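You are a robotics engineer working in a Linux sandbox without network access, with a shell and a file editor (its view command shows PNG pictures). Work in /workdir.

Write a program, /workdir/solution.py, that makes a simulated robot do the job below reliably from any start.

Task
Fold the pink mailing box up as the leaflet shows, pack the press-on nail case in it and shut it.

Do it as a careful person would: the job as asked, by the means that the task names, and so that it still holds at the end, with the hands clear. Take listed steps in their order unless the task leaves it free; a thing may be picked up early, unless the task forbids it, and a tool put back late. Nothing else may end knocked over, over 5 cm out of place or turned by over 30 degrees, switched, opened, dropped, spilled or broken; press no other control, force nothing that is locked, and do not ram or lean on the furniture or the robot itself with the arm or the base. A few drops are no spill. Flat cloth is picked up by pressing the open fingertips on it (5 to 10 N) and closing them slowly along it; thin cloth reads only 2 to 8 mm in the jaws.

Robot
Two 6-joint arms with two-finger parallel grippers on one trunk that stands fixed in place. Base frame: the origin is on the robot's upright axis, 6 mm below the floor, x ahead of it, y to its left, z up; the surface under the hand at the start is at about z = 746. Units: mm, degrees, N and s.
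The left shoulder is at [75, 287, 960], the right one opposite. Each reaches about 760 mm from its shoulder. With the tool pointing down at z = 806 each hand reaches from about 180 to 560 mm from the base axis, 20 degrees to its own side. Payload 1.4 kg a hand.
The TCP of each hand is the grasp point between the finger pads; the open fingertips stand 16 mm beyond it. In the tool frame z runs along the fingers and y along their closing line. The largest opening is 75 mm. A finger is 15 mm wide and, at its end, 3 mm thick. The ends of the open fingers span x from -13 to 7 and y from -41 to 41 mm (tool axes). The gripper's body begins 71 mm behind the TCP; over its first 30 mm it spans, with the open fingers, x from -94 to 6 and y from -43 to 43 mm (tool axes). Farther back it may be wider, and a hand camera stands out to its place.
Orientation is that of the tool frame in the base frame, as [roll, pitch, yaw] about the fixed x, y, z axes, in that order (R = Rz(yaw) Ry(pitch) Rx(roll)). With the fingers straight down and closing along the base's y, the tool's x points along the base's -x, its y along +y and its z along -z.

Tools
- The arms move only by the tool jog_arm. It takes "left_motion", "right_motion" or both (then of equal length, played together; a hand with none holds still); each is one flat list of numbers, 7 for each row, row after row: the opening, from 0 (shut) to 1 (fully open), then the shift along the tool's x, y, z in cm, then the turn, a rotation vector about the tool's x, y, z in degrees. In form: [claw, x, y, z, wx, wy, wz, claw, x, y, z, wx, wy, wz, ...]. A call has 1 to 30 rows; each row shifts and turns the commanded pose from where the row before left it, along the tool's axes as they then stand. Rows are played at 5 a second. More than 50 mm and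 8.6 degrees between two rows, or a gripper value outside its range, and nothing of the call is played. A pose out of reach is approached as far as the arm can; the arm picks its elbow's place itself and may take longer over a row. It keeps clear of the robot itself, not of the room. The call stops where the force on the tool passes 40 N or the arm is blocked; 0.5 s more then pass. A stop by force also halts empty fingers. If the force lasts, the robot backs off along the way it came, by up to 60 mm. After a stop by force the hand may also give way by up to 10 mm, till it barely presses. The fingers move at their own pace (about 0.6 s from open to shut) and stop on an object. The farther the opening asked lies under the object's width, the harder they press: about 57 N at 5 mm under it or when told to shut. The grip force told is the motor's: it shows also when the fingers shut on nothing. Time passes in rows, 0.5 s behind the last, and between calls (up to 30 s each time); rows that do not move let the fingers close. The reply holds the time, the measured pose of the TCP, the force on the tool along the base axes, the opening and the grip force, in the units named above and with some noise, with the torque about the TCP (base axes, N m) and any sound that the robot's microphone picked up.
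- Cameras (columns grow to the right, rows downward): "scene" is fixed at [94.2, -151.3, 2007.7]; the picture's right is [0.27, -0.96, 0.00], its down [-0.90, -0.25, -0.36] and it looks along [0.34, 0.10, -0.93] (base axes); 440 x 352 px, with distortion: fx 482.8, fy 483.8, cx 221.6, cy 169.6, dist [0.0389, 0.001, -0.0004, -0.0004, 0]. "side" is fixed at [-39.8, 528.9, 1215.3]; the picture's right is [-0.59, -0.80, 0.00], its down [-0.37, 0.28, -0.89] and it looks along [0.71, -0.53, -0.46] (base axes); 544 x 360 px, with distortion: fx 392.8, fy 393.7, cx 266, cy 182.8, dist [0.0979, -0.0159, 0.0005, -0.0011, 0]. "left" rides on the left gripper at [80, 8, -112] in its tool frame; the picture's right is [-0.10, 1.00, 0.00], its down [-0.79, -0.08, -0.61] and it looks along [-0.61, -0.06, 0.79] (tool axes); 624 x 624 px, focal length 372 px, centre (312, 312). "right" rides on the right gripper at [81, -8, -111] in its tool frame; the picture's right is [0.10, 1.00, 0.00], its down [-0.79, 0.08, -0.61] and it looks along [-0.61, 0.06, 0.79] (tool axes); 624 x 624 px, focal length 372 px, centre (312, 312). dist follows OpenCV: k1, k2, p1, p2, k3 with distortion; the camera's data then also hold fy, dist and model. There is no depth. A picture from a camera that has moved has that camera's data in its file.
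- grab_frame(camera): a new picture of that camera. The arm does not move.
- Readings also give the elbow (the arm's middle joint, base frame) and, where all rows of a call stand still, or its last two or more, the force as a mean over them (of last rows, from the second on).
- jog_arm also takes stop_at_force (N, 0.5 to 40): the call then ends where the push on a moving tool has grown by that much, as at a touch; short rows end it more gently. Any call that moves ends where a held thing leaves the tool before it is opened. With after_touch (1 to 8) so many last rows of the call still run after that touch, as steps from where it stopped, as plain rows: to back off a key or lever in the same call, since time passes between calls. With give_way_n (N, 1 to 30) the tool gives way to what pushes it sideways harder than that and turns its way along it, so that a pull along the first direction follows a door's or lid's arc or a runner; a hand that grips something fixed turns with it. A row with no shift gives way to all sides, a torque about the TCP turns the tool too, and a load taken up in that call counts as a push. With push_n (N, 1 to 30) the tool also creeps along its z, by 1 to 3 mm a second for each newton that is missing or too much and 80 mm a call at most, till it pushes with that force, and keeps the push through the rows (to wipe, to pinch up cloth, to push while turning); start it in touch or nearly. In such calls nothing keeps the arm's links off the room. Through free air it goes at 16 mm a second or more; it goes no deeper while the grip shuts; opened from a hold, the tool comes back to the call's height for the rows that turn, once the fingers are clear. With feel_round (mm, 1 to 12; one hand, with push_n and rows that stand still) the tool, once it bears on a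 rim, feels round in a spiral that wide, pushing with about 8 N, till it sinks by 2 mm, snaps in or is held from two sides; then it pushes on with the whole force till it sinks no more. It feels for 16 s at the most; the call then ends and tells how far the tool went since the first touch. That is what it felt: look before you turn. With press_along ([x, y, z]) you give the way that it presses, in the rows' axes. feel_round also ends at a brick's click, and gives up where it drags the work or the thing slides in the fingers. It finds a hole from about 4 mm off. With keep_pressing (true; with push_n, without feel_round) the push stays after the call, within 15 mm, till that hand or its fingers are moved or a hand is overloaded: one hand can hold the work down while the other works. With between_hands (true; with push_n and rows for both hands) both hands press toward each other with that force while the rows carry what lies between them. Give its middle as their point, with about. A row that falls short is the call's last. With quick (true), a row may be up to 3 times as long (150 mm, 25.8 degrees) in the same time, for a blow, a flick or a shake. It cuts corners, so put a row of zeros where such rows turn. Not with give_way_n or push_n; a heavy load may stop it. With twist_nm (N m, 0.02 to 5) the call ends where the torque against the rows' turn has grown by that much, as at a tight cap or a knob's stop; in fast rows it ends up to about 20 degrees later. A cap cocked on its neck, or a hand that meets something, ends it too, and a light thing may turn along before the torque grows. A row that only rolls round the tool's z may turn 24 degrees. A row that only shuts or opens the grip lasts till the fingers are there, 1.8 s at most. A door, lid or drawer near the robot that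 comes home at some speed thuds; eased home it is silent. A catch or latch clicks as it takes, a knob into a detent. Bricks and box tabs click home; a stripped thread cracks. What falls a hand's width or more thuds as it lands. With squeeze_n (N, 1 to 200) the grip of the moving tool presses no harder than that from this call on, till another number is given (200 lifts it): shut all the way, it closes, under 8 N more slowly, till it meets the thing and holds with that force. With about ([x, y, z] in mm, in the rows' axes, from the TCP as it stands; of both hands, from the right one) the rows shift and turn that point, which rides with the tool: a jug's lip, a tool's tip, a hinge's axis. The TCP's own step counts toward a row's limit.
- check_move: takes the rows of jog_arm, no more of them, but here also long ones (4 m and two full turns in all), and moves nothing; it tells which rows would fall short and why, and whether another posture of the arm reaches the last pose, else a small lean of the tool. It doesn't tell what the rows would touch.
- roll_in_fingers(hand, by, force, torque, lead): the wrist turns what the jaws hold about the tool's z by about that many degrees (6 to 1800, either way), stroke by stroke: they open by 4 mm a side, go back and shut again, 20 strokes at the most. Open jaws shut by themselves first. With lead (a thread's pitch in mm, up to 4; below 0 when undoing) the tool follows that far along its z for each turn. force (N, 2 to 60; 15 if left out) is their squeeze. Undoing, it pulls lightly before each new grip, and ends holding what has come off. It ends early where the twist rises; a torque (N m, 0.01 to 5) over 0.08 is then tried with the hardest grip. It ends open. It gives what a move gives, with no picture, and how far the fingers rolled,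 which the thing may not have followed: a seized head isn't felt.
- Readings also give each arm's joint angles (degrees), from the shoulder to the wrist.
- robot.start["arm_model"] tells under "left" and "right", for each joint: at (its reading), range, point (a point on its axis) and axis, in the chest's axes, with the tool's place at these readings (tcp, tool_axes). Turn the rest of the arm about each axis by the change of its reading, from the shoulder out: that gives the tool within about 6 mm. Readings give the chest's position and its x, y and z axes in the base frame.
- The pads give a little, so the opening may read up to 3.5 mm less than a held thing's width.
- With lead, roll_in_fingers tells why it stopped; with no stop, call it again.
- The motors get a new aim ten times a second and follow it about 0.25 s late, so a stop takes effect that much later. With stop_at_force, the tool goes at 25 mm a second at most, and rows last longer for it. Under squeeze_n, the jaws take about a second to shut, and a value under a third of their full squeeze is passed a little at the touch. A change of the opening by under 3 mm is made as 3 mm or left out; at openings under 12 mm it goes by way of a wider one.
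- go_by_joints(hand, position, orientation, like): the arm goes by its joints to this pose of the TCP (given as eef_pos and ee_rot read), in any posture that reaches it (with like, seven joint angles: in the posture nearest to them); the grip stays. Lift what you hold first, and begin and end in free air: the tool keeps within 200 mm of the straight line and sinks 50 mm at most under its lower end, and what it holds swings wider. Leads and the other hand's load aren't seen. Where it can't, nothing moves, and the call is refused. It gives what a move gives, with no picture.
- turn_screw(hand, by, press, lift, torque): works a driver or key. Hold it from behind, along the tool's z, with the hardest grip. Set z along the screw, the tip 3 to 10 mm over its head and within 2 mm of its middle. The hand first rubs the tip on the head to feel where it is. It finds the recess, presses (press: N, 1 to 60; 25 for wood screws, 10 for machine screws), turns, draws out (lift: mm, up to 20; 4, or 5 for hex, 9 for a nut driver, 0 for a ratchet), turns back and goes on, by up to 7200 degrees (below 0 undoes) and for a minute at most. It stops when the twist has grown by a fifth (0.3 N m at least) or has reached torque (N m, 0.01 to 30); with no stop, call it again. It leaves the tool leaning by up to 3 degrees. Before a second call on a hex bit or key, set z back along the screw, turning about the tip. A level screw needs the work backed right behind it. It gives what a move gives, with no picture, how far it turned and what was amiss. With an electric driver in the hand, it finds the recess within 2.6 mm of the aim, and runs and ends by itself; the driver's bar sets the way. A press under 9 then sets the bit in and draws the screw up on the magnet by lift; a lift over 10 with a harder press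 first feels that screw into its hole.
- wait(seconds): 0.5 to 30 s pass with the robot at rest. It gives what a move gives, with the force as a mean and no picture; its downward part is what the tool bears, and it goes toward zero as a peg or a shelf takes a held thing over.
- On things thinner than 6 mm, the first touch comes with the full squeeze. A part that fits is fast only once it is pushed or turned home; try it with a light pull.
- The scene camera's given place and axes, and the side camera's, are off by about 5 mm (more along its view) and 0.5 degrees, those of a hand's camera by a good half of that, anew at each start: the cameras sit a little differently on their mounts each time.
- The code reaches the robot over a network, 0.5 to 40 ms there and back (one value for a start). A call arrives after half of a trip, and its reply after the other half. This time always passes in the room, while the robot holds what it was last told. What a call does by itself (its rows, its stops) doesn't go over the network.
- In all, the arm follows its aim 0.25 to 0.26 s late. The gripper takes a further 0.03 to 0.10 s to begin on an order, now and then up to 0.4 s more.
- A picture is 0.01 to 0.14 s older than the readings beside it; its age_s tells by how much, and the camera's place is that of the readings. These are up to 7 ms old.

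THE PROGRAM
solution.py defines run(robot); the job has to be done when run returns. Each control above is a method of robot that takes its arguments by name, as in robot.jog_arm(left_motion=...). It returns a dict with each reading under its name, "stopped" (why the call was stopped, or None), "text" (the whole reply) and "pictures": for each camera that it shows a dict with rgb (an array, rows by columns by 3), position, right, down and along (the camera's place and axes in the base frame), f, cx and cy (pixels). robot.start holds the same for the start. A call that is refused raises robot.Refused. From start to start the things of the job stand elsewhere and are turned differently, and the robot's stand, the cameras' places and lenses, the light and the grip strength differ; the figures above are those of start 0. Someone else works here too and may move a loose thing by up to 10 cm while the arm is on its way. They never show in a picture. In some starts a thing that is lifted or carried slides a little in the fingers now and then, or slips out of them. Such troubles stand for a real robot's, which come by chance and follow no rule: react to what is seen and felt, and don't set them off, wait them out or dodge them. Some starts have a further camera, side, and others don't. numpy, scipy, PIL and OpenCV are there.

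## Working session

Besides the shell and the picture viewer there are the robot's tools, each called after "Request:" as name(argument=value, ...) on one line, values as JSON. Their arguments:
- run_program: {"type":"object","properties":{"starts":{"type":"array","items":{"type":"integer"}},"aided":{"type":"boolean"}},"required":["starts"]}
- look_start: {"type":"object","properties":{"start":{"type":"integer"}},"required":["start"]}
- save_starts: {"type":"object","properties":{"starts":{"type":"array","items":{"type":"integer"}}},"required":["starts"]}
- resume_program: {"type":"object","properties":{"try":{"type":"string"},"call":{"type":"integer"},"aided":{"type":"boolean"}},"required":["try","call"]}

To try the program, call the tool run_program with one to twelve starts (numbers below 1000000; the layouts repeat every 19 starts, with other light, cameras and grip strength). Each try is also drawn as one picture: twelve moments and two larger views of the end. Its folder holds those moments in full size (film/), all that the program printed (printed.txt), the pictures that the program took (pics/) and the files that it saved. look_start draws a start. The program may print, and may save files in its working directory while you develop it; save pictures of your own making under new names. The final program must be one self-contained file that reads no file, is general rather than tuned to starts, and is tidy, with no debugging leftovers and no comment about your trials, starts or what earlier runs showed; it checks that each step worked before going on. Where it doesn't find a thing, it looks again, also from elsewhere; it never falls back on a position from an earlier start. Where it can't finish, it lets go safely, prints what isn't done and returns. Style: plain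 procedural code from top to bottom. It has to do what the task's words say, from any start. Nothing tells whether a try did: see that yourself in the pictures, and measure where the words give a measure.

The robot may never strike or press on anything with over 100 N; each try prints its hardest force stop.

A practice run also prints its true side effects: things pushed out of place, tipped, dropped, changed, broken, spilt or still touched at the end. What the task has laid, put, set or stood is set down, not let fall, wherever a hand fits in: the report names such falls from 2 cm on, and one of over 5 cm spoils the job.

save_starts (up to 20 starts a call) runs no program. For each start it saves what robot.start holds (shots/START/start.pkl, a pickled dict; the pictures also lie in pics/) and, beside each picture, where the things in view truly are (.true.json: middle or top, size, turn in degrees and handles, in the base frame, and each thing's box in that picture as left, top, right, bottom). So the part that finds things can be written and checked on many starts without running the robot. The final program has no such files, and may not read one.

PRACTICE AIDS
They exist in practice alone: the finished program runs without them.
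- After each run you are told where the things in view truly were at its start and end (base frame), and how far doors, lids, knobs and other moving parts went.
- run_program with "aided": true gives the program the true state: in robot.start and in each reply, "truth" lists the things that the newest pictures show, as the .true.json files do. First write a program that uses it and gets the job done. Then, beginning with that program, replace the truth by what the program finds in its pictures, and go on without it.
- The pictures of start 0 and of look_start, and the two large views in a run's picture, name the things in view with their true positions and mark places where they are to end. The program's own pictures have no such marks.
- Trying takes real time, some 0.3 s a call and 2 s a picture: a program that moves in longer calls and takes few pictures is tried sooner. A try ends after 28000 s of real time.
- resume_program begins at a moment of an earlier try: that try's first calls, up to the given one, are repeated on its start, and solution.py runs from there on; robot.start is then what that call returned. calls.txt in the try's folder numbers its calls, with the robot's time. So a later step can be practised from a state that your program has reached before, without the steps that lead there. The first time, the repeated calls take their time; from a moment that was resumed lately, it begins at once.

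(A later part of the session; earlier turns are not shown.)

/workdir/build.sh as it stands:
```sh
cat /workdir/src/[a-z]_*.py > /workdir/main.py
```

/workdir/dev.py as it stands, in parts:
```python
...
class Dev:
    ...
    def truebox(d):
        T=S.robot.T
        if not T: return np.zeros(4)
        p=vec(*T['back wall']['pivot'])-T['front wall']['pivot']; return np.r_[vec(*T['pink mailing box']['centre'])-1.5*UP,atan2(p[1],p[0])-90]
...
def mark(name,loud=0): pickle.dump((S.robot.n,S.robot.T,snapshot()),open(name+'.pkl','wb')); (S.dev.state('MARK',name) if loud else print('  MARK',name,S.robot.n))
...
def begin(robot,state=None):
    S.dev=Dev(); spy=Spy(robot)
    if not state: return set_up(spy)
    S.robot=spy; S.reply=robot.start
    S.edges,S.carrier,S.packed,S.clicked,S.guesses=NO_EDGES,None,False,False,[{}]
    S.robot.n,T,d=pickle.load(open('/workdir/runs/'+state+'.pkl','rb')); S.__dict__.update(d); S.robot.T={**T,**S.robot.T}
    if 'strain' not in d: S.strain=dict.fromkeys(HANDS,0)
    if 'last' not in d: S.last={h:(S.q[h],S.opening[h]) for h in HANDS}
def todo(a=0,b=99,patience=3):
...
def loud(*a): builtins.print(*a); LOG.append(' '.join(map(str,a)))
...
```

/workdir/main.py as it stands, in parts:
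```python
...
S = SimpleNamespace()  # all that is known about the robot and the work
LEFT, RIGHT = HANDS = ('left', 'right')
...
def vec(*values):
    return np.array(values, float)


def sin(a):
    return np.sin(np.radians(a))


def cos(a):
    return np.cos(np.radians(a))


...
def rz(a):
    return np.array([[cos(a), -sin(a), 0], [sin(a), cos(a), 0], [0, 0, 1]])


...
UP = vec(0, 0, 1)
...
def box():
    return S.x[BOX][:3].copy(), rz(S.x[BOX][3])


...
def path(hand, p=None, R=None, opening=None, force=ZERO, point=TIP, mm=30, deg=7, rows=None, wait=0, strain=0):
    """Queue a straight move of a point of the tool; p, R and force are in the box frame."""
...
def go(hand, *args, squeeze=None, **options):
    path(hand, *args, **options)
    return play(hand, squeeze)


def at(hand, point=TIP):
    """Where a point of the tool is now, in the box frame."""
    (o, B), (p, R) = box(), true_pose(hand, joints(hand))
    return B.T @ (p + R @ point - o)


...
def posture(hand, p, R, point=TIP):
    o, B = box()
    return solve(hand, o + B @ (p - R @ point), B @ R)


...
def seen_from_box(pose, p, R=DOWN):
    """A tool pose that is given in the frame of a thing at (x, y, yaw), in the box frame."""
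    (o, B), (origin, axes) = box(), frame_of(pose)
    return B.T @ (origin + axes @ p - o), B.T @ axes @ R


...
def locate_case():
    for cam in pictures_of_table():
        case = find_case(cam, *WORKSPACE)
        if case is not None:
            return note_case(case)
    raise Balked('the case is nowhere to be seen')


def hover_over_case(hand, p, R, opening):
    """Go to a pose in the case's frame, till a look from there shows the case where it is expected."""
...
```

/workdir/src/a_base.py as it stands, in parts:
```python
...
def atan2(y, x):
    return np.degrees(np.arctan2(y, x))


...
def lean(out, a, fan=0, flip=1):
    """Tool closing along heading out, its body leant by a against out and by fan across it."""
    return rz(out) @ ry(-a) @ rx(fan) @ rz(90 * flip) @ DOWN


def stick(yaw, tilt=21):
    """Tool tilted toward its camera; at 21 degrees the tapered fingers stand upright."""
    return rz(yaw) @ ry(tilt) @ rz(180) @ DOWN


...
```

```bash
cd /workdir && cat src/g_case.py src/h_lid.py src/z_run.py
```

```text
# ---------------------------------------------------------------- the case

GRIP = vec(0, 0, 8)  # where the fingertips go, in the case's frame


def note_case(case):
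    """Keep the case's pose, and leave it out of the looks at the box."""
    p = seen_from_box(case, ZERO)[0]
    S.case, S.packed = case, abs(p[0]) < 45 and abs(p[1]) < 45 and S.angle['front'] > 80
    origin, axes = frame_of(case)
    S.cargo = [origin + block((-.5, .5), (-.5, .5), (0, 1)) * (CASE + 4) @ axes.T]


def locate_case():
    for cam in pictures_of_table():
        case = find_case(cam, *WORKSPACE)
        if case is not None:
            return note_case(case)
    raise Balked('the case is nowhere to be seen')


def hover_over_case(hand, p, R, opening):
    """Go to a pose in the case's frame, till a look from there shows the case where it is expected."""
    park(OTHER[hand])
    for move in (travel, go, go, go):
        move(hand, *seen_from_box(S.case, p, R), opening)
        case = find_case(picture(hand), S.case[:2], 190)
        need(case is not None, 'the case is not where it was')
        case[2] = S.case[2] + wrap(case[2] - S.case[2], 180)
        shift = case - S.case
        note_case(case)
        print('  case', hand[0], '%.2f' % S.dev.score, shift, S.dev.case_error())  #dev
        if norm(shift) < 15:
            return
        need(posture(hand, *seen_from_box(case, p, R))[1] > 0, 'the case has moved out of reach')
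    raise Balked('the case does not keep still')


def grip_ways():
    return [(hand, R, abs(fan) / 8 + abs(a) / 2, [(GRIP, R), (GRIP + 55 * UP, R)]) for hand in HANDS
            for fan in range(-40, 41, 10) for a in (0, 6, -6) for flip in (1, -1) for R in [lean(90, a, fan, flip)]]


def shift_case(keep_clear, reach):
    """Slide the case away from these points, and if asked into reach.  False if it lies well as it is."""
    spots = frame_of(S.case)[0] + block(range(-200, 201, 10), range(-200, 201, 10), [0])
    offsets = np.abs((keep_clear - spots[:, None]) @ rz(S.case[2]))[..., :2] - CASE[:2] / 2
    lack = (25 - offsets.max(-1).min(-1)).clip(0)
    for normal, offset in S.edges:
        lack += (min(offset + 80, S.case[:2] @ normal) - spots[:, :2] @ normal).clip(0)
    if reach:
        lack += (5 - rate(grip_ways(), spots, rz(S.case[2])).max(0)).clip(0)
    if lack[len(spots) // 2] < 4:
        return False
    spot = spots[(10 * cv2.blur(lack.reshape(41, 41), (3, 3)).ravel() + norm(spots[:, :2] - S.case[:2])).argmin()]

    def stations():
        return np.linspace(S.case, [*spot[:2], S.case[2]], int(norm(spot[:2] - S.case[:2]) / 12) + 2)

    ways = [(hand, (p, R), tilt / 10, [(p, R)]) for hand in HANDS for p in block((-28, 0, 28), [0], CASE[2:])
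            for yaw in range(0, 360, 15) for tilt in (22, 35, 45) for R in [stick(yaw, tilt)]]
    hand, (p, R), count = longest_way(ways, stations())
    print('  shift case', S.case, spot, hand, count, p)  #dev
    need(count > 1, 'the case is out of reach')
    hover_over_case(hand, p + 40 * UP, R, 14)
    poses = [seen_from_box(station, p, R) for station in stations()[:count]]
    path(hand, poses[0][0] + 2 * UP, poses[0][1], mm=12)
    for pose in 2 * poses[:1] + poses + 2 * poses[-1:]:
        path(hand, *pose, force=-4 * UP, rows=1)
    path(hand, rows=2, wait=1)
    go(hand, poses[-1][0] + 50 * UP)
    locate_case()
    return True


def clear_the_table():
    """Get the case out of the way of the blank and of the hands that fold it."""
    locate_case()
    start = S.x[BOX][[0, 1, 3]]
    start[2] = HOME[2] + wrap(start[2] - HOME[2])
    blank = np.c_[SAMPLES[::8, 1:3], np.zeros(len(SAMPLES[::8]))] - MIDDLE
    middles = np.linspace(start + rz(start[2]) @ MIDDLE, HOME + rz(HOME[2]) @ MIDDLE, 12)
    swept = [frame_of(pose)[0] + blank @ rz(pose[2]).T for pose in middles]
    hands = frame_of(HOME)[0] + block((-110, -60, -10), (-180, -230), [0]) @ rz(HOME[2]).T
    return not all(shift_case(np.concatenate(swept + [hands]), False) for _ in range(2))


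def pack_case():
    """Take the case across its width and set it down in the middle of the box."""
    locate_case()
    if S.packed:
        return True
    card = place(frames(S.angle, *box()), SAMPLES[::5, 0].astype(int), np.c_[SAMPLES[::5, 1:3], np.zeros(len(SAMPLES[::5]))])
    need(not all(shift_case(card, True) for _ in range(3)), 'the case cannot be brought into reach')
    ways, (o, B) = grip_ways(), box()
    inside = np.array([rate(ways, o, B @ rz(turn)) for turn in (0, 180)])
    best = np.minimum(rate(ways, *frame_of(S.case)), inside.max(0) + 3).argmax()
    hand, R = ways[best][:2]
    grip = GRIP + R @ [0, 0, 6] * [1, 1, 0]
    hover_over_case(hand, grip + 32 * UP, R, 75)
    p, turn = seen_from_box(S.case, grip)[0], rz(180 * inside[:, best].argmax())
    path(hand, *seen_from_box(S.case, grip + 24 * UP, R))
    path(hand, p, mm=10, wait=1)
    go(hand, opening=0, wait=5, squeeze=20)
    need(abs(width(hand) - CASE[1]) < 6, 'the case is not in the fingers')
    S.cargo, S.carrier, goal = [], hand, turn @ grip + [0, 6, CARD]
    path(hand, p + 58 * UP, mm=20)
    path(hand, goal + 55 * UP, turn @ R, mm=25)
    path(hand, goal, mm=10)
    go(hand, goal, force=-3 * UP, rows=2, wait=1)
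    need(at(hand)[2] < goal[2] + 10, 'the case does not go down into the box')
    S.carrier = None
    path(hand, opening=72, rows=2, wait=3)
    go(hand, goal + 70 * UP, mm=20)
    loosen(3, 1)
    locate_case()
    return S.packed


# ---------------------------------------------------------------- the lid

SPAN = 59  # opening of the left hand, with one finger on the lid and the other behind the back wall
TUCKER = lean(-90, -55, 10)
LET_GO = (34, 50), (84, 50), (104, 35), (104, 60), (171, 90), (180, 88)  # how lid and flap may stand by themselves
LID_PLACE = HOME + [0, -50, 0], [(-40, -40)], [(130, 220), (70, 360)]


def behind_lid(turn, reach):
    """A point of the lid's outside, `reach` from its crease, when the lid has come round by `turn`."""
    return on_panel('lid', (0, 112 + reach, -2), back=min(turn, 90), lid=max(0, turn - 90))


def pusher(a):
    return lean(90, -a, -10, -1)


def raise_lid():
    """Tip the tray so that a finger gets under the lid, and bend back wall and lid up with that finger."""
    grip, pivot, R = vec(0, -65.5, 18), vec(0, -70, 0), lean(-90, 0, 21)
    park(RIGHT)
    hover(LEFT, vec(0, 295, 70), pusher(48), 0)
    hover(RIGHT, grip + 60 * UP, R, 44)
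    path(RIGHT, grip, mm=14)
    go(RIGHT, opening=0, wait=2, squeeze=25)
    need(5 < width(RIGHT) < 14, 'the front wall is not in the fingers')
    S.guesses, S.height = [dict(back=a, lid=0) for a in (0, 20, 35, 50)], 190
    go(RIGHT, pivot + rx(13) @ (grip - pivot), rx(13) @ R, force=-2 * UP, rows=5, wait=2)
    path(LEFT, vec(0, 262, 20))
    go(LEFT, vec(0, 222, 13), mm=15, wait=1)
    go(RIGHT, grip, R, force=-8 * UP, rows=4)
    for turn in (*range(15, 106, 5), 105, *range(95, 24, -10)):
        path(LEFT, behind_lid(turn, np.interp(turn, (15, 45), (112, 100))), rows=1)
    go(LEFT, wait=2)
    go(RIGHT, grip, opening=44, wait=3)
    go(RIGHT, grip + 60 * UP, mm=20)
    loosen(5, 1.5)
    hover(LEFT, vec(0, 230, 190), pusher(25), 0)
    return S.angle['back'] > 20


def lid_turn():
    return S.angle['back'] + S.angle['lid']


def lid_guesses(*guesses):
    return [dict(back=back, lid=turn - back, flap=flap) for turn, flap in guesses
            for back in [np.interp(turn, (34, 84, 104, 150), (34, 50, 51, 87))]]


def look_at_lid(*guesses):
    """How far the lid has come round, given guesses at that and at the flap's angle."""
    loosen(3, 1)
    S.guesses = lid_guesses(*guesses)
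    seen = look(RIGHT)
    S.guesses = lid_guesses(*LET_GO)
    need(seen, 'the lid is not where it should be')
    S.dev.state('  check')  #dev
    return lid_turn()


def stand_off():
    path(RIGHT, at(RIGHT) * [1, 0, 1] + [0, -105, 2], mm=7)
    go(RIGHT, vec(-45, -100, 100))


def tuck_flap():
    """The left hand brings the lid over and backs the box; the right one leads the flap in behind the front wall."""
    toe, heel = (vec(0, s * SPAN / 2, 16) for s in np.sign(pusher(0)[1, 1]) * vec(-1, 1))
    stop, loose = vec(0, -73, 37), S.angle['flap']

    def over_lid(**angles):
        origin = on_panel('lid', ZERO, **angles)
        return (at(LEFT, toe) - origin) @ (on_panel('lid', -UP, **angles) - origin)

    def rock(turn, back=85, push=0, down=0):
        """Rock the left hand on its finger behind the back wall till the other one stops the lid at `turn`."""
        change = rx(np.degrees((over_lid(back=back, lid=turn - back) - touch) / SPAN))
        R = change @ box()[1].T @ true_pose(LEFT, S.q[LEFT])[1]
        go(LEFT, None, R, force=vec(0, -push, -down), point=heel, deg=2, strain=S.strain[LEFT])

    def tuck(turn, back, flap):
        p = on_panel('flap', (x, 259, -2), back=back, lid=turn - back, flap=flap)
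        steer(RIGHT, p, TUCKER)
        S.dev.s4('tuck %d %s %s %s L %s' % (turn, p.round()[1:], (at(RIGHT) - p).round(), S.strain[RIGHT].round(), at(LEFT, heel).round()))  #dev
        return p

    # The right fingers keep the box from sliding while the lid comes over.
    hover(RIGHT, vec(0, -90, 80), TUCKER, 0)
    S.guesses = lid_guesses(*LET_GO)
    path(RIGHT, stop + [0, -12, 3])
    go(RIGHT, stop, rows=2)
    travel(LEFT, vec(0, 255, 70), pusher(48), SPAN, toe)
    for turn in range(30, 91, 5):
        path(LEFT, behind_lid(turn, np.interp(turn, (40, 90), (100, 54))), point=toe, rows=1)
    play(LEFT)
    for turn in (100, 110, 120, 130, 140, 148):
        steer(LEFT, behind_lid(turn, 52), pusher(np.interp(turn, (130, 150), (48, 40))), toe)
    for _ in range(3):
        steer(LEFT, vec(0, 68, 32), pusher(38), heel)
    need(look_at_lid((155, loose), (145, loose)) > 144, 'the lid does not come over')
    touch = over_lid()
    rock(155, S.angle['back'])
    stand_off()
    turn = look_at_lid((155, loose), (145, loose))
    need(turn > 148, 'the lid does not stay down')

    # The right fingers take the lid over by its flap, bend the flap under and go down with it.
    touch, x = over_lid(), at(LEFT, heel)[0]
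    path(RIGHT, on_panel('flap', (x, 259, -15)))
    go(RIGHT, on_panel('flap', (x, 259, -3)), rows=3)
    rock(turn - 4, 87)
    for angles in np.linspace((turn + 1, 90, loose + 5), (158, 86, 90), 4):
        tuck(*angles)
    goal = 158
    for count in range(16):
        rock(goal + (goal > 158), push=min(2.5, 1 + count / 2), down=1)
        p = tuck(goal, 85, 108)
        turn = look_at_lid((goal, 95), (goal - 12, loose))
        need(turn > 152, 'the flap has slipped from the fingers')
        if turn > 166:
            break
        if at(RIGHT)[1] > p[1] - 2.5:
            goal = turn + 2.5
    for share in (1, .6, .3, 0):
        rock(171, 86, 2.5 * share, 2)
        go(RIGHT, vec(x, -66 + 8 * share, 53), strain=share * S.strain[RIGHT], rows=2)
    stand_off()
    S.dev.s4('off')  #dev
    rock(158)
    need(look_at_lid((171, 90), (159, loose + 10)) > 164, 'the flap does not go in')
    go(LEFT, at(LEFT) + [0, 40, 40], mm=15)


def shut_lid():
    """Tuck the flap in, press the lid down and see that it stays."""
    if lid_turn() < 164:
        bring_box(*LID_PLACE)
        tuck_flap()
    park(LEFT)
    hover(RIGHT, vec(-45, -100, 100), TUCKER, 0)
    need(lid_turn() > 164, 'the lid has sprung open')
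    S.guesses = lid_guesses(*LET_GO)
    path(RIGHT, vec(0, -70, 95))
    go(RIGHT, behind_lid(lid_turn(), 115) + 4 * UP)
    for z in (58, 51, 45, 45, 45):
        steer(RIGHT, vec(0, -46, z), TUCKER)
        S.dev.s4('press %s %s' % (at(RIGHT).round(), S.strain[RIGHT]))  #dev
    path(RIGHT, at(RIGHT) + [0, -3, 12], mm=4)
    go(RIGHT, vec(-45, -100, 100), wait=15)
    return look_at_lid(*LET_GO) > 177


# ---------------------------------------------------------------- the job

def set_up(robot):
    S.robot, S.reply = robot, robot.start
    S.x = np.r_[ARM_MEAN, ARM_MEAN, HOME[:2], 740, HOME[2]]
    S.cov = np.diag(np.r_[ARM_SPREAD, ARM_SPREAD, 0, 0, 8, 0] ** 2)
    S.angle, S.guesses = dict.fromkeys(NAMES[1:], 0.), [{}]
    S.shifts, S.opening = {hand: [] for hand in HANDS}, dict.fromkeys(HANDS, 75)
    S.aim, S.last, S.q, S.heading, S.force, S.strain = {}, {}, {}, {}, {}, {}
    S.edges, S.height, S.cargo, S.carrier, S.packed, S.clicked = NO_EDGES, 120, [], None, False, False
    reset_aims()
    drop_moves()


def let_go():
    """Ease off, open the fingers and take both hands away."""
    S.queue = []
    for hand in sorted(HANDS, key=lambda hand: norm(S.force[hand])) * 2:
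        try:
            if S.carrier == hand and width(hand) > 20:
                go(hand, at(hand) * [1, 1, 0] + GRIP, mm=10)
            S.carrier = None if S.carrier == hand else S.carrier
            if at(hand)[2] < 70:
                go(hand, at(hand), opening=min(75, width(hand) + 25), rows=4, wait=2, squeeze=30)
            park(hand)
        except Balked as trouble:
            print('While letting go:', trouble)


def attempt(title, place, step, *args):
    """Do a step with the box at its place.  If it fails, let go, find the box again and do it anew."""
    for count in range(4):
        try:
            if count and step is not locate_box:
                need(locate_box(), 'the box is nowhere to be seen')
            if place:
                bring_box(*place)
            need(step(*args), 'it does not look done')
            return
        except Balked as trouble:
            print(f'Trouble with {title}: {trouble}')
            S.dev.state('  trouble')  #dev
            S.dev.troubles += 1  #dev
            if S.dev.troubles > S.dev.patience: raise SystemError('stop')  #dev
            let_go()
    raise Balked(title)


def steps():
    """Title, place (pose, points that bear load, points that need room), function and its arguments."""
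    tray = HOME, [(-86, 0), (-30, -95)]
    inner = HOME, [(-15, -125)]
    return [('finding the blank', None, locate_box),
            ('the left hand\'s survey', None, survey, LEFT),
            ('the right hand\'s survey', None, survey, RIGHT),
            ('making room', None, clear_the_table),
            ('the first side', None, raise_handle),
            ('the left side', tray, fold, 'sideL', 64, 150),
            ('the right side', tray, fold, 'sideR', 64, 150),
            ('the back ears', tray, fold_ears, 1),
            ('the front ears', tray, fold_ears, -1),
            ('the inner wall\'s crease', inner, fold, 'inner', 28, 110),
            ('the front wall', tray, fold_front),
            ('the left wing', LID_PLACE, fold, 'wingL', 88, 178),
            ('the right wing', LID_PLACE, fold, 'wingR', 88, 178),
            ('the lid\'s flap', LID_PLACE, fold, 'flap', 45, 115),
            ('packing the case', LID_PLACE, pack_case),
            ('raising the lid', LID_PLACE, raise_lid),
            ('shutting the lid', None, shut_lid)]
```

```bash
cd /workdir && cat runs/090_start2/dev.txt | tail -40; ls runs/090_start2 runs/090_start2/pics | head -100; cat v.py v2.py fw.sh dv.sh sq.sh lg7.py
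```

```text
  MARK s0 7
  done finding the blank #7 [470. 251. 738.  53.] est [-1. 10. -0.  1.] 
  MARK s1 19
  done the left hand's survey #19 [470. 251. 738.  53.] est [-1. 11.  2.  1.] 
  MARK s2 21
  done the right hand's survey #21 [470. 251. 738.  53.] est [-1. 11.  2.  1.] 
  MARK c 22
  case r 0.90 [-26.8 -16.    1. ] [-30.2 -21.2   0. ]
  case r 0.93 [-2.7 -5.7  2. ] [-32.9 -26.9   2. ]
right [95. 19. 29.] [-1.6, 0.0, 1.0]
4 [107.  -2.  -7.] [-0.3, 0.2, 0.1] [639.   5. -99.]
4 [111. -14.  -8.] [3.1, 0.4, -0.7] [639.   5. -99.]
4 [116. -27.  -6.] [4.1, 1.4, -0.5] [639.   5. -99.]
4 [122. -40.  -6.] [2.2, 0.8, -0.2] [639.   5. -99.]
  case r 0.91 [-26.3 -16.9   3. ] [-30.  -21.3   2. ]
  case r 0.96 [ 1.4 -4.2 -1. ] [-28.6 -25.6   1. ]
right [ 60. -25.  26.] [-1.1, -0.1, 1.5]
9 [ 74. -46.  -9.] [-2.6, -0.9, 9.8] [639.   5. -99.]
9 [ 75. -53.  -7.] [4.0, 1.4, 2.0] [639.   5. -99.]
9 [ 83. -68.  -7.] [5.3, 2.4, 1.1] [639.   5. -99.]
9 [ 89. -80.  -7.] [4.0, 1.3, 1.8] [639.   5. -99.]
runs/090_start2:
c.pkl
calls.txt
dev.txt
film
film.png
log.pkl
look007.jpg
look007.pkl
look009.jpg
look009.pkl
look011.jpg
look011.pkl
look014.jpg
look014.pkl
look016.jpg
look016.pkl
look019.jpg
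look019.pkl
pics
printed.txt
s0.pkl
s1.pkl
s2.pkl
solution.py

runs/090_start2/pics:
000_left.json
000_left.png
000_right.json
000_right.png
000_scene.json
000_scene.png
000_side.json
000_side.png
005_scene.json
005_scene.png
007_left.json
007_left.png
010_left.json
010_left.png
013_left.json
013_left.png
017_left.json
017_left.png
020_left.json
020_left.png
024_left.json
024_left.png
028_scene.json
028_scene.png
031_right.json
031_right.png
033_right.json
033_right.png
043_scene.json
043_scene.png
045_right.json
045_right.png
048_right.json
048_right.png
057_scene.json
057_scene.png
import sys,glob,cv2,numpy as np
run,n=sys.argv[1],int(sys.argv[2]); skip=int(sys.argv[3]) if len(sys.argv)>3 else 0
f=sorted(glob.glob('runs/%s/pics/*.png'%run)); f=f[len(f)-n-skip:len(f)-skip]; ims=[]
for x in f:
    im=cv2.imread(x)
    if 'left' in x or 'right' in x: im=im[::-1,::-1][124:]
    ims.append(cv2.resize(im,(im.shape[1]*400//im.shape[0],400)))
print([x.split('/')[-1] for x in f])
c=2 if n in(2,4) else 3
ims=[cv2.resize(i,(500,400)) for i in ims]; ims+=[ims[0]*0]*(-len(ims)%c)
cv2.imwrite('tmp/a.png',np.vstack([np.hstack(ims[i:i+c]) for i in range(0,len(ims),c)]))
import sys,glob,cv2,numpy as np
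run=sys.argv[1]; ims=[]
for a in sys.argv[2:]:
    if a.isdigit(): im=cv2.imread('runs/%s/look%03d.jpg'%(run,int(a)))[124:]
    else:
        x=sorted(glob.glob('runs/%s/pics/*.png'%run))[int(a)]; im=cv2.imread(x)
        if 'left' in x or 'right' in x: im=im[::-1,::-1][124:]
    ims.append(cv2.resize(im,(im.shape[1]*420//im.shape[0],420)))
cv2.imwrite('tmp/a.png',np.hstack(ims))
for r in "$@"; do echo "== $r"; awk '/done the inner wall/{p=1} p{print} /done the front wall/{exit}' runs/$r/dev.txt | sed -E 's/(back|lid|flap|bear.|wing.)=[-0-9]+\([-0-9]+\) ?//g; s/\. / /g; s/\.\]/]/g; s/ 7[2-5][0-9] / /; s/ +/ /g; s/-0\b/0/g' | grep -v MARK | awk '/over/{n++; if(n>2 && n%5) next} !/over/{n=0} {print}' | cut -c1-170 | head -${N:-14}; done
sed -E 's/(front|top|inner|side.|.ear.|wing.)=[-0-9]+\([-0-9]+\) ?//g; s/ w [0-9]+ [0-9]+ e [0-9]+ [0-9]+ s [0-9]+ [0-9]+ t [0-9]+//; s/\. / /g; s/\.\]/]/g; s/ 7[2-5][0-9] / /; s/ +/ /g; s/-0\b/0/g' runs/$1/dev.txt | cut -c1-150
sed -E 's/(front|top|inner|side.|.ear.|wing.|flap|back|lid)=[-0-9]+\([-0-9]+\) ?//g; s/\. / /g; s/\.\]/]/g; s/ +/ /g; s/-0\b/0/g' | cut -c1-160
import pickle,numpy as np,sys
np.set_printoptions(precision=0,suppress=True,linewidth=200)
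L=pickle.load(open('runs/%s/log.pkl'%sys.argv[1],'rb')); a,b=map(int,sys.argv[2:4])
f=lambda v:' '.join('%.0f'%x for x in v)
for r in L:
    if a<=r['n']<=b: print(r['n'],' | '.join('%s p %s F %s q %s'%(h[0],f(r[h+'_eef_pos']),f(r[h+'_wrist_force']),f(np.delete(r[h+'_joint angles'],2))) for h in sys.argv[4:]))
```

```bash
cd /workdir && cat runs/090_start2/printed.txt | tail -20; python3 - <<'E'
import cv2,numpy as np
a=[cv2.imread('runs/090_start2/pics/%s.png'%n) for n in ('028_scene','031_right','043_scene')]
a[1]=a[1][::-1,::-1]
a=[cv2.resize(i,(i.shape[1]*450//i.shape[0],450)) for i in a]
cv2.imwrite('tmp/a.png',np.hstack(a))
E
```

```text
right [95. 19. 29.] [-1.6, 0.0, 1.0]
4 [107.  -2.  -7.] [-0.3, 0.2, 0.1] [639.   5. -99.]
4 [111. -14.  -8.] [3.1, 0.4, -0.7] [639.   5. -99.]
4 [116. -27.  -6.] [4.1, 1.4, -0.5] [639.   5. -99.]
4 [122. -40.  -6.] [2.2, 0.8, -0.2] [639.   5. -99.]
right [ 60. -25.  26.] [-1.1, -0.1, 1.5]
9 [ 74. -46.  -9.] [-2.6, -0.9, 9.8] [639.   5. -99.]
9 [ 75. -53.  -7.] [4.0, 1.4, 2.0] [639.   5. -99.]
9 [ 83. -68.  -7.] [5.3, 2.4, 1.1] [639.   5. -99.]
9 [ 89. -80.  -7.] [4.0, 1.3, 1.8] [639.   5. -99.]
```

View /workdir/tmp/a.png

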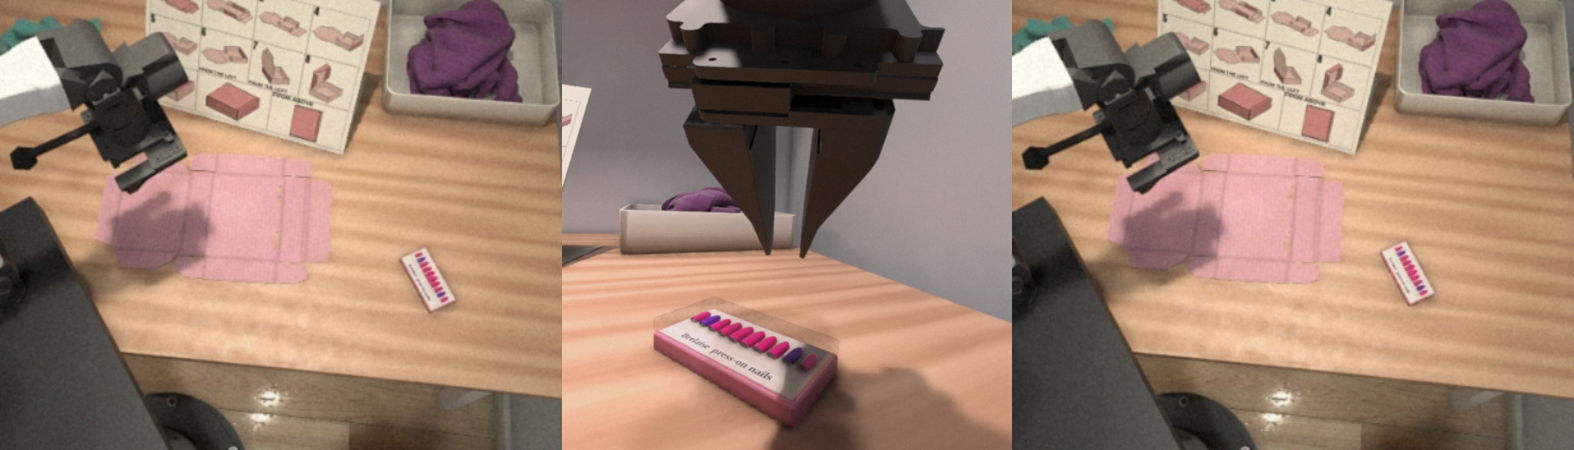

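```bash
cd /workdir && grep -n -i "case\|MARK s13" runs/089_start2/dev.txt | sh sq.sh | head -40; grep -n -i "case" runs/089_start8/dev.txt runs/089_start16/dev.txt | sh sq.sh | head -20
```

```text
94: MARK s13 385
96: shift case [675.2 -41.4 261 ] [595.2 -61.4 742 ] right 8 [28 0 22]
97: case r 1.08 [-2.9 12.3 4 ] [-7.7 6.9 4 ]
98: shift case [660.5 -40.4 260 ] [590.5 -50.4 742 ] right 7 [28 0 22]
99: case r 1.08 [0.5 12.2 3 ] [-4 7.7 2 ]
100: shift case [660.5 -40.4 260 ] [590.5 -50.4 742 ] right 7 [28 0 22]
101: case r 1.09 [0.5 14.1 4 ] [-4 9.7 3 ]
102:Trouble with packing the case: the case cannot be brought into reach
104: shift case [661.4 -39.2 261 ] [591.4 -59.2 742 ] right 8 [28 0 22]
105: case r 1.09 [0.7 12.1 3 ] [-4.3 7.9 3 ]
106: shift case [661.4 -39.2 261 ] [591.4 -59.2 742 ] right 8 [28 0 22]
107: case r 1.08 [0.9 12.1 4 ] [-5.5 7.9 3 ]
108: shift case [662.8 -38.8 260 ] [592.8 -58.8 742 ] right 8 [28 0 22]
109: case r 1.08 [0.9 12.1 5 ] [-5.1 7.3 3 ]
110:Trouble with packing the case: the case cannot be brought into reach
112: shift case [663.4 -39.5 261 ] [593.4 -59.5 742 ] right 8 [28 0 22]
113: case r 1.08 [-2.9 10.4 3 ] [-6.6 4.8 2 ]
114: shift case [663.4 -39.5 261 ] [593.4 -59.5 742 ] right 8 [28 0 22]
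115: case r 1.08 [-2.7 12.4 3 ] [-7.3 6.8 2 ]
116: shift case [666.5 -36.6 262 ] [586.5 -46.6 742 ] right 8 [28 0 22]
117: case r 1.08 [-2.7 12.4 2 ] [-7.2 7.7 2 ]
118:Trouble with packing the case: the case cannot be brought into reach
120: shift case [670.2 -34.6 261 ] [590.2 -54.6 742 ] right 8 [28 0 22]
121: case r 1.08 [-2.9 12.3 4 ] [-6.7 6.7 3 ]
122: shift case [672.5 -32.9 261 ] [592.5 -52.9 742 ] right 8 [28 0 22]
123: case r 1.08 [0.5 14.1 3 ] [-4 10.2 2 ]
124: shift case [672.5 -32.9 261 ] [592.5 -52.9 742 ] right 8 [28 0 22]
125: case r 1.08 [0.9 12.1 4 ] [-5.4 7.2 3 ]
126:Trouble with packing the case: the case cannot be brought into reach
runs/089_start8/dev.txt:7: shift case [558.9 -49.8 236 ] [608.9 -79.8 740.7] right 6 [28 0 22]
runs/089_start8/dev.txt:8: case r 1.16 [-10 0.2 -2 ] [-14.1 -2.9 -2 ]
runs/089_start8/dev.txt:108: case r 0.97 [-12.2 -3.8 -1 ] [-16 -7.5 0 ]
runs/089_start8/dev.txt:110: done packing the case #426 [417 5 744 15] est [-9 1 -3 1] 
runs/089_start16/dev.txt:7: shift case [ 383.8 -202.3 118 ] [ 453.8 -282.3 740.3] right 10 [ 0 0 22]
runs/089_start16/dev.txt:8: case r 1.02 [-2.6 -3.6 0 ] [ 0.2 -3 0 ]
```

```bash
cd /workdir && cat > solution.py <<'E'
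import sys; sys.path.insert(0,'/workdir')
from dev import *
@guard
def run(robot):
    begin(robot); todo(0,3,3); locate_case(); mark('c')
    def C():
        c=S.robot.T['press-on nail case']; return vec(*c['centre'][:2],c['yaw'])
    def rel(h):
        c=C(); o,B=box(); return (rz(c[2]).T@(o+B@at(h)-[*c[:2],S.dev.truebox()[2]])).round()
    hand=RIGHT
    for kind,tilt,F in (('s',45,4),('l',40,4),('s',45,9),('l',40,9),('s',35,4)):
        locate_case()
        head=atan2(S.case[1]+300,S.case[0]-60); d=vec(cos(head),sin(head),0)
        R=stick(head+180-S.case[2],tilt) if kind=='s' else lean(head-S.case[2],tilt,0,1)
        p=vec(0,0,22)
        hover_over_case(hand,p+40*UP,R,14*(kind=='s'))
        poses=[seen_from_box(s,p,R) for s in np.linspace(S.case,S.case-18*d,3)]
        go(hand,poses[0][0]+6*UP,poses[0][1],mm=12); loud(kind,tilt,F,rel(hand),C(),'%.0f'%posture(hand,*poses[0])[1])
        for pose in poses+poses[1::-1]:
            go(hand,*pose,force=-F*UP,rows=2,wait=1); loud(rel(hand),np.round(S.reply[hand+'_wrist_force']),C())
        go(hand,poses[0][0]+50*UP)
E
```

```text
(no output)
```

Request:
run_program(starts=[3], aided=true)

```text
start 3: the program ran to its end; ended at 159 s after 87 calls; force stops 0; side effects: none; picture: runs/091_start3/film.png
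truly, at the start (base frame, mm): pink mailing box middle [477.0, 88.0, 735.0], turned 48.0 degrees; press-on nail case middle [662.0, -75.0, 745.0], turned 174.0 degrees; pink mailing box inside top [476.0, 89.0, 737.0], turned 48.0 degrees; pink mailing box lid middle [347.0, 207.0, 735.0], turned to 0.0 degrees (shut 90.0, open 0.0); pink mailing box lid flap middle [287.0, 262.0, 735.0], turned to 0.0 degrees (shut 90.0, open 0.0); pink mailing box left lid wing middle [279.0, 136.0, 735.0], turned to 0.0 degrees (shut 90.0, open 0.0); pink mailing box back wall middle [410.0, 149.0, 735.0], turned to -0.0 degrees (shut 90.0, open 0.0); pink mailing box right lid wing middle [411.0, 281.0, 735.0], turned to 0.0 degrees (shut 90.0, open 0.0); pink mailing box left back ear middle [338.0, 69.0, 735.0], turned to 0.0 degrees (shut 90.0, open 0.0); pink mailing box right back ear middle [483.0, 229.0, 735.0], turned to 0.0 degrees (shut 90.0, open 0.0); pink mailing box left side middle [404.0, 8.0, 735.0], turned to 0.0 degrees (shut 90.0, open 0.0); pink mailing box right side middle [550.0, 168.0, 735.0], turned to 0.0 degrees (shut 90.0, open 0.0); leaflet middle [535.0, 415.0, 867.0], turned -31.0 degrees; pink mailing box front wall middle [544.0, 27.0, 735.0], turned to -0.0 degrees (shut 90.0, open 0.0); pink mailing box left front ear middle [473.0, -54.0, 735.0], turned to -0.0 degrees (shut 90.0, open 0.0); pink mailing box wall top middle [563.0, 10.0, 735.0], turned to -0.0 degrees (shut 90.0, open 0.0)
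truly, at the end (base frame, mm): pink mailing box middle [477.0, 88.0, 735.0], turned 48.0 degrees; press-on nail case middle [634.0, -89.0, 745.0], turned 173.0 degrees; pink mailing box inside top [476.0, 89.0, 737.0], turned 48.0 degrees; pink mailing box inner wall middle [581.0, -6.0, 735.0], turned to 0.0 degrees (shut 90.0, open 0.0); pink mailing box wall top middle [563.0, 10.0, 735.0], turned to -0.0 degrees (shut 90.0, open 0.0); pink mailing box front wall middle [544.0, 27.0, 735.0], turned to -0.0 degrees (shut 90.0, open 0.0); pink mailing box left front ear middle [473.0, -54.0, 735.0], turned to -0.0 degrees (shut 90.0, open 0.0); pink mailing box right front ear middle [618.0, 105.0, 735.0], turned to -0.0 degrees (shut 90.0, open 0.0); pink mailing box left side middle [404.0, 8.0, 735.0], turned to 0.0 degrees (shut 90.0, open 0.0); pink mailing box right side middle [550.0, 168.0, 735.0], turned to 0.0 degrees (shut 90.0, open 0.0); pink mailing box lid flap middle [287.0, 262.0, 735.0], turned to 0.0 degrees (shut 90.0, open 0.0); pink mailing box lid middle [347.0, 207.0, 735.0], turned to 0.0 degrees (shut 90.0, open 0.0); pink mailing box right lid wing middle [411.0, 281.0, 735.0], turned to 0.0 degrees (shut 90.0, open 0.0); leaflet middle [535.0, 415.0, 867.0], turned -31.0 degrees; pink mailing box left lid wing middle [279.0, 136.0, 735.0], turned to 0.0 degrees (shut 90.0, open 0.0); pink mailing box back wall middle [410.0, 149.0, 735.0], turned to -0.0 degrees (shut 90.0, open 0.0)
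truly, parts that move: pink mailing box lid turns from 90 (shut) to 0 (open) degrees: 0 at the start, 0 to 0 on the way, 0 at the end; pink mailing box lid flap turns from 90 (shut) to 0 (open) degrees: 0 at the start, 0 to 0 on the way, 0 at the end; pink mailing box left lid wing turns from 90 (shut) to 0 (open) degrees: 0 at the start, 0 to 0 on the way, 0 at the end; pink mailing box back wall turns from 90 (shut) to 0 (open) degrees: -0 at the start, -0 to -0 on the way, -0 at the end; pink mailing box right lid wing turns from 90 (shut) to 0 (open) degrees: 0 at the start, 0 to 0 on the way, 0 at the end; pink mailing box left back ear turns from 90 (shut) to 0 (open) degrees: 0 at the start, 0 to 0 on the way, 0 at the end; pink mailing box right back ear turns from 90 (shut) to 0 (open) degrees: 0 at the start, 0 to 0 on the way, 0 at the end; pink mailing box left side turns from 90 (shut) to 0 (open) degrees: 0 at the start, 0 to 0 on the way, 0 at the end
s 45 4 [ 0.  7. 29.] [662. -75. 174.] 24
[ 3.  8. 22.] [-2. -0.  5.] [662. -75. 174.]
[ 7. 10. 23.] [2. 1. 3.] [662. -75. 174.]
[16. 15. 22.] [3. 1. 5.] [662. -75. 174.]
[ 8. 11. 21.] [-2.  0.  5.] [662. -75. 174.]
[ 1.  7. 22.] [-2. -1.  3.] [662. -75. 174.]
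l 40 4 [-10.   6.  32.] [657. -77. 174.] 29
[-6.  9. 18.] [-0.  1.  3.] [656. -77. 174.]
[-4.  8. 18.] [4. 2. 3.] [652. -79. 173.]
[-3.  6. 18.] [2. 1. 2.] [643. -84. 173.]
[-5.  8. 18.] [-3. -1.  5.] [647. -82. 173.]
[-5.  8. 18.] [-3. -2.  4.] [656. -78. 173.]
s 45 9 [ 4.  8. 26.] [654. -79. 173.] 28
[ 7. 10. 20.] [-4. -3. 11.] [654. -79. 173.]
[ 9. 12. 21.] [2. 1. 8.] [654. -79. 173.]
[17. 16. 21.] [1. 0. 7.] [654. -79. 173.]
[ 9. 11. 21.] [-2. -1. 10.] [654. -79. 173.]
[ 0.  6. 21.] [-3.  0.  9.] [654. -79. 173.]
l 40 9 [-5.  4. 29.] [643. -83. 173.] 31
[ 1.  6. 17.] [-6. -1. 11.] [644. -83. 173.]
[ 2.  6. 17.] [3. 2. 7.] [642. -84. 173.]
[ 3.  7. 17.] [3. 2. 6.] [633. -88. 173.]
[ 2.  6. 17.] [-3. -1. 11.] [636. -87. 173.]
[ 1.  8. 16.] [-4. -2. 11.] [643. -84. 173.]
s 35 4 [-4.  5. 29.] [638. -88. 173.] 15
[-1.  7. 21.] [-0.  1.  7.] [638. -88. 173.]
[-2.  8. 22.] [3. 1. 3.] [636. -88. 173.]
[-2.  7. 23.] [4. 1. 3.] [628. -91. 173.]
[-2.  7. 21.] [-7. -1.  6.] [627. -92. 173.]
[-3.  7. 22.] [-5. -2.  6.] [636. -88. 173.]
```

```bash
cd /workdir && grep -h -A1 "Trouble with the front wall" runs/*/dev.txt | sed -E 's/(back|lid|flap|bear.|wing.)=[-0-9]+\([-0-9]+\) ?//g; s/\. / /g; s/\.\]/]/g; s/ +/ /g' | grep -v '^--' | cut -c1-190 | head -40; N=22 sh fw.sh 089_start6 089_start1; grep -h SOUND runs/089_start*/dev.txt | head -20
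```

```text
Trouble with the front wall: right hand, stopped in row 12 (right hand): the held thing left the tool; the commanded pose is now the measured one
 trouble #217 [408 39 746 15] est [-7 5 0 0] front=90(0) top=20(0) inner=127(34) sideL=86(70) fearL=90(92) sideR=90(73) fearR=92(94) 
Trouble with the front wall: the box is not where it was
 trouble #243 [417 46 750 14] est [-19 1 -4 1] front=90(90) top=-7(57) inner=16(121) sideL=59(89) fearL=90(90) sideR=76(89) fearR=92(90) 
Trouble with the front wall: the box is not where it was
 trouble #256 [410 57 746 11] est [-0 10 1 0] front=52(90) top=-0(57) inner=36(121) sideL=59(89) fearL=76(90) sideR=76(85) fearR=92(90) 
Trouble with the front wall: the box is not where it was
 trouble #270 [409 57 746 11] est [-1 4 1 3] front=52(90) top=-0(57) inner=36(121) sideL=59(87) fearL=76(90) sideR=76(82) fearR=92(90) 
Trouble with the front wall: the box is not where it was
 trouble #248 [402 48 734 15] est [ 1 -5 -2 -0] front=91(90) top=58(57) inner=120(121) sideL=88(89) fearL=90(90) sideR=90(89) fearR=90(90) 
Trouble with the front wall: the inner wall does not go over the ears
 trouble #223 [414 48 742 15] est [-5 -3 -1 -0] front=92(0) top=34(0) inner=71(30) sideL=89(67) fearL=122(91) sideR=90(78) fearR=118(93) 
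Trouble with the front wall: the box is not where it was
 trouble #235 [410 48 742 14] est [-4 -2 -1 -0] front=53(92) top=17(90) inner=42(90) sideL=73(73) fearL=91(92) sideR=78(79) fearR=93(90) 
Trouble with the front wall: the box is not where it was
 trouble #247 [410 48 742 14] est [-3 -3 -1 -0] front=53(92) top=17(90) inner=42(90) sideL=73(73) fearL=91(92) sideR=78(79) fearR=93(90) 
Trouble with the front wall: the box is not where it was
 trouble #259 [410 48 742 14] est [-2 -3 -1 -0] front=53(92) top=17(90) inner=42(90) sideL=73(73) fearL=91(92) sideR=78(79) fearR=93(91) 
Trouble with the front wall: the inner wall does not go over the ears
 trouble #242 [396 42 748 13] est [ 5 1 -2 1] front=91(0) top=58(0) inner=47(28) sideL=92(66) fearL=127(92) sideR=92(72) fearR=94(94) 
Trouble with the front wall: left hand, row 7 (row 7: the arm would meet the other arm; short by 22.0 mm and 0.0 degrees)
 trouble #285 [390 50 748 13] est [ 8 2 -2 1] front=89(91) top=88(57) inner=91(121) sideL=89(89) fearL=90(90) sideR=89(86) fearR=90(90) 
Trouble with the front wall: it does not look done
 trouble #334 [392 47 748 13] est [ 6 -0 -2 0] front=89(91) top=93(89) inner=86(90) sideL=90(89) fearL=90(90) sideR=91(91) fearR=90(90) 
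Trouble with the front wall: it does not look done
 trouble #376 [395 47 748 13] est [ 6 -1 -2 0] front=89(92) top=93(89) inner=86(90) sideL=90(89) fearL=90(90) sideR=92(92) fearR=90(90) 
Trouble with the front wall: the inner wall does not go over the ears
 trouble #213 [418 49 744 15] est [-9 -0 -4 0] front=91(0) top=49(0) inner=50(33) sideL=90(62) fearL=139(92) sideR=92(74) fearR=94(92) 
== 089_start6
 done the inner wall's crease #204 [395 49 14] est [ 1 -2 -1 0] inner=26(28) sideL=70(69) fearL=92(93) sideR=70(69) fearR=93(94) 
 arc w53 F [0 0 0] | 86 9 46 | s 70 70 e 92 93 [395 49 14]
 over 56 w53 F [0 3 -5] | 92 15 56 | s 72 91 e 103 116 [395 49 13]
 over 53 w53 F [ 0 1 -10] | 92 15 64 | s 73 91 e 105 117 [395 50 13]
 over 47 w53 F [ 0 1 -11] | 92 15 80 | s 79 91 e 108 125 [395 50 13]
 pinch w10 F [0 0 0] | 91 54 123 | s 87 91 e 90 90 [395 48 15]
 pinch w9 F [ 0 0 -2] | 91 58 121 | s 88 91 e 90 90 [397 48 13]
 press [ 61 -62 48] w19 F [ 0 0 -8] | 91 59 121 | s 88 91 e 90 90 [396 48 13]
 press [ 59 -60 43] w19 F [ 0 0 -20] | 91 59 121 | s 88 91 e 90 90 [396 48 13]
 pinch w12 F [0 0 0] | 90 69 109 | s 88 88 e 90 90 [396 48 13]
 pinch w9 F [0 0 0] | 90 73 107 | s 88 88 e 90 90 [396 48 13]
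 press [ 59 -58 38] w19 F [ 0 0 -24] | 90 73 107 | s 88 88 e 90 90 [396 48 13]
 SOUND 236 heard click, click
 pinch w13 F [0 0 0] | 90 81 98 | s 89 89 e 90 90 [396 48 13]
 press [ 57 -57 34] w20 F [ 0 0 -28] | 90 82 98 | s 89 89 e 90 90 [396 48 13]
 done the front wall #243 [396 50 13] est [0 -4 -1 0] front=89(92) top=82(89) inner=97(90) sideL=89(88) fearL=90(84) sideR=89(88) fearR=90(84) 
== 089_start1
 done the inner wall's crease #217 [409 59 16] est [ 1 -10 2 -2] inner=29(30) sideL=68(67) fearL=92(93) sideR=68(68) fearR=93(94) 
 arc w53 F [0 0 0] | 83 9 50 | s 68 68 e 92 93 [410 59 16]
 over 57 w53 F [ 0 3 -5] | 92 14 57 | s 70 91 e 104 114 [410 59 16]
 over 53 w53 F [ 0 1 -10] | 92 14 62 | s 72 91 e 106 116 [410 59 16]
 over 47 w53 F [ 0 1 -11] | 92 14 77 | s 78 91 e 109 117 [410 59 16]
 over 40 w53 F [ 0 1 -13] | 91 14 96 | s 86 92 e 107 109 [410 60 16]
 pinch w14 F [0 0 0] | 91 46 126 | s 88 92 e 90 90 [411 58 17]
 pinch w10 F [ 0 0 -2] | 91 54 122 | s 89 92 e 90 90 [410 62 17]
 press [ 61 -58 46] w17 F [ 0 0 -8] | 91 58 120 | s 88 92 e 90 90 [409 62 16]
 press [ 59 -57 44] w17 F [ 0 0 -20] | 90 65 115 | s 88 88 e 90 90 [409 62 16]
 pinch w14 F [0 0 0] | 90 70 108 | s 88 88 e 90 90 [409 61 17]
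 pinch w9 F [0 0 0] | 90 72 108 | s 88 88 e 90 90 [409 61 17]
 press [ 58 -55 38] w17 F [ 0 0 -24] | 90 72 108 | s 88 88 e 90 90 [409 61 17]
 SOUND 251 heard click, click
 pinch w13 F [0 0 0] | 89 84 95 | s 89 89 e 90 90 [409 61 16]
 press [ 57 -54 33] w17 F [ 0 0 -28] | 89 91 90 | s 89 89 e 90 90 [410 61 16]
 done the front wall #258 [408 62 16] est [ 1 -10 2 -2] front=89(90) top=89(89) inner=90(90) sideL=89(89) fearL=90(90) sideR=89(88) fearR=90(90) 
  SOUND 251 heard click, click
  SOUND 218 heard click, click
  SOUND 280 heard click, click
  SOUND 236 heard click, click
  SOUND 245 heard click, click
```

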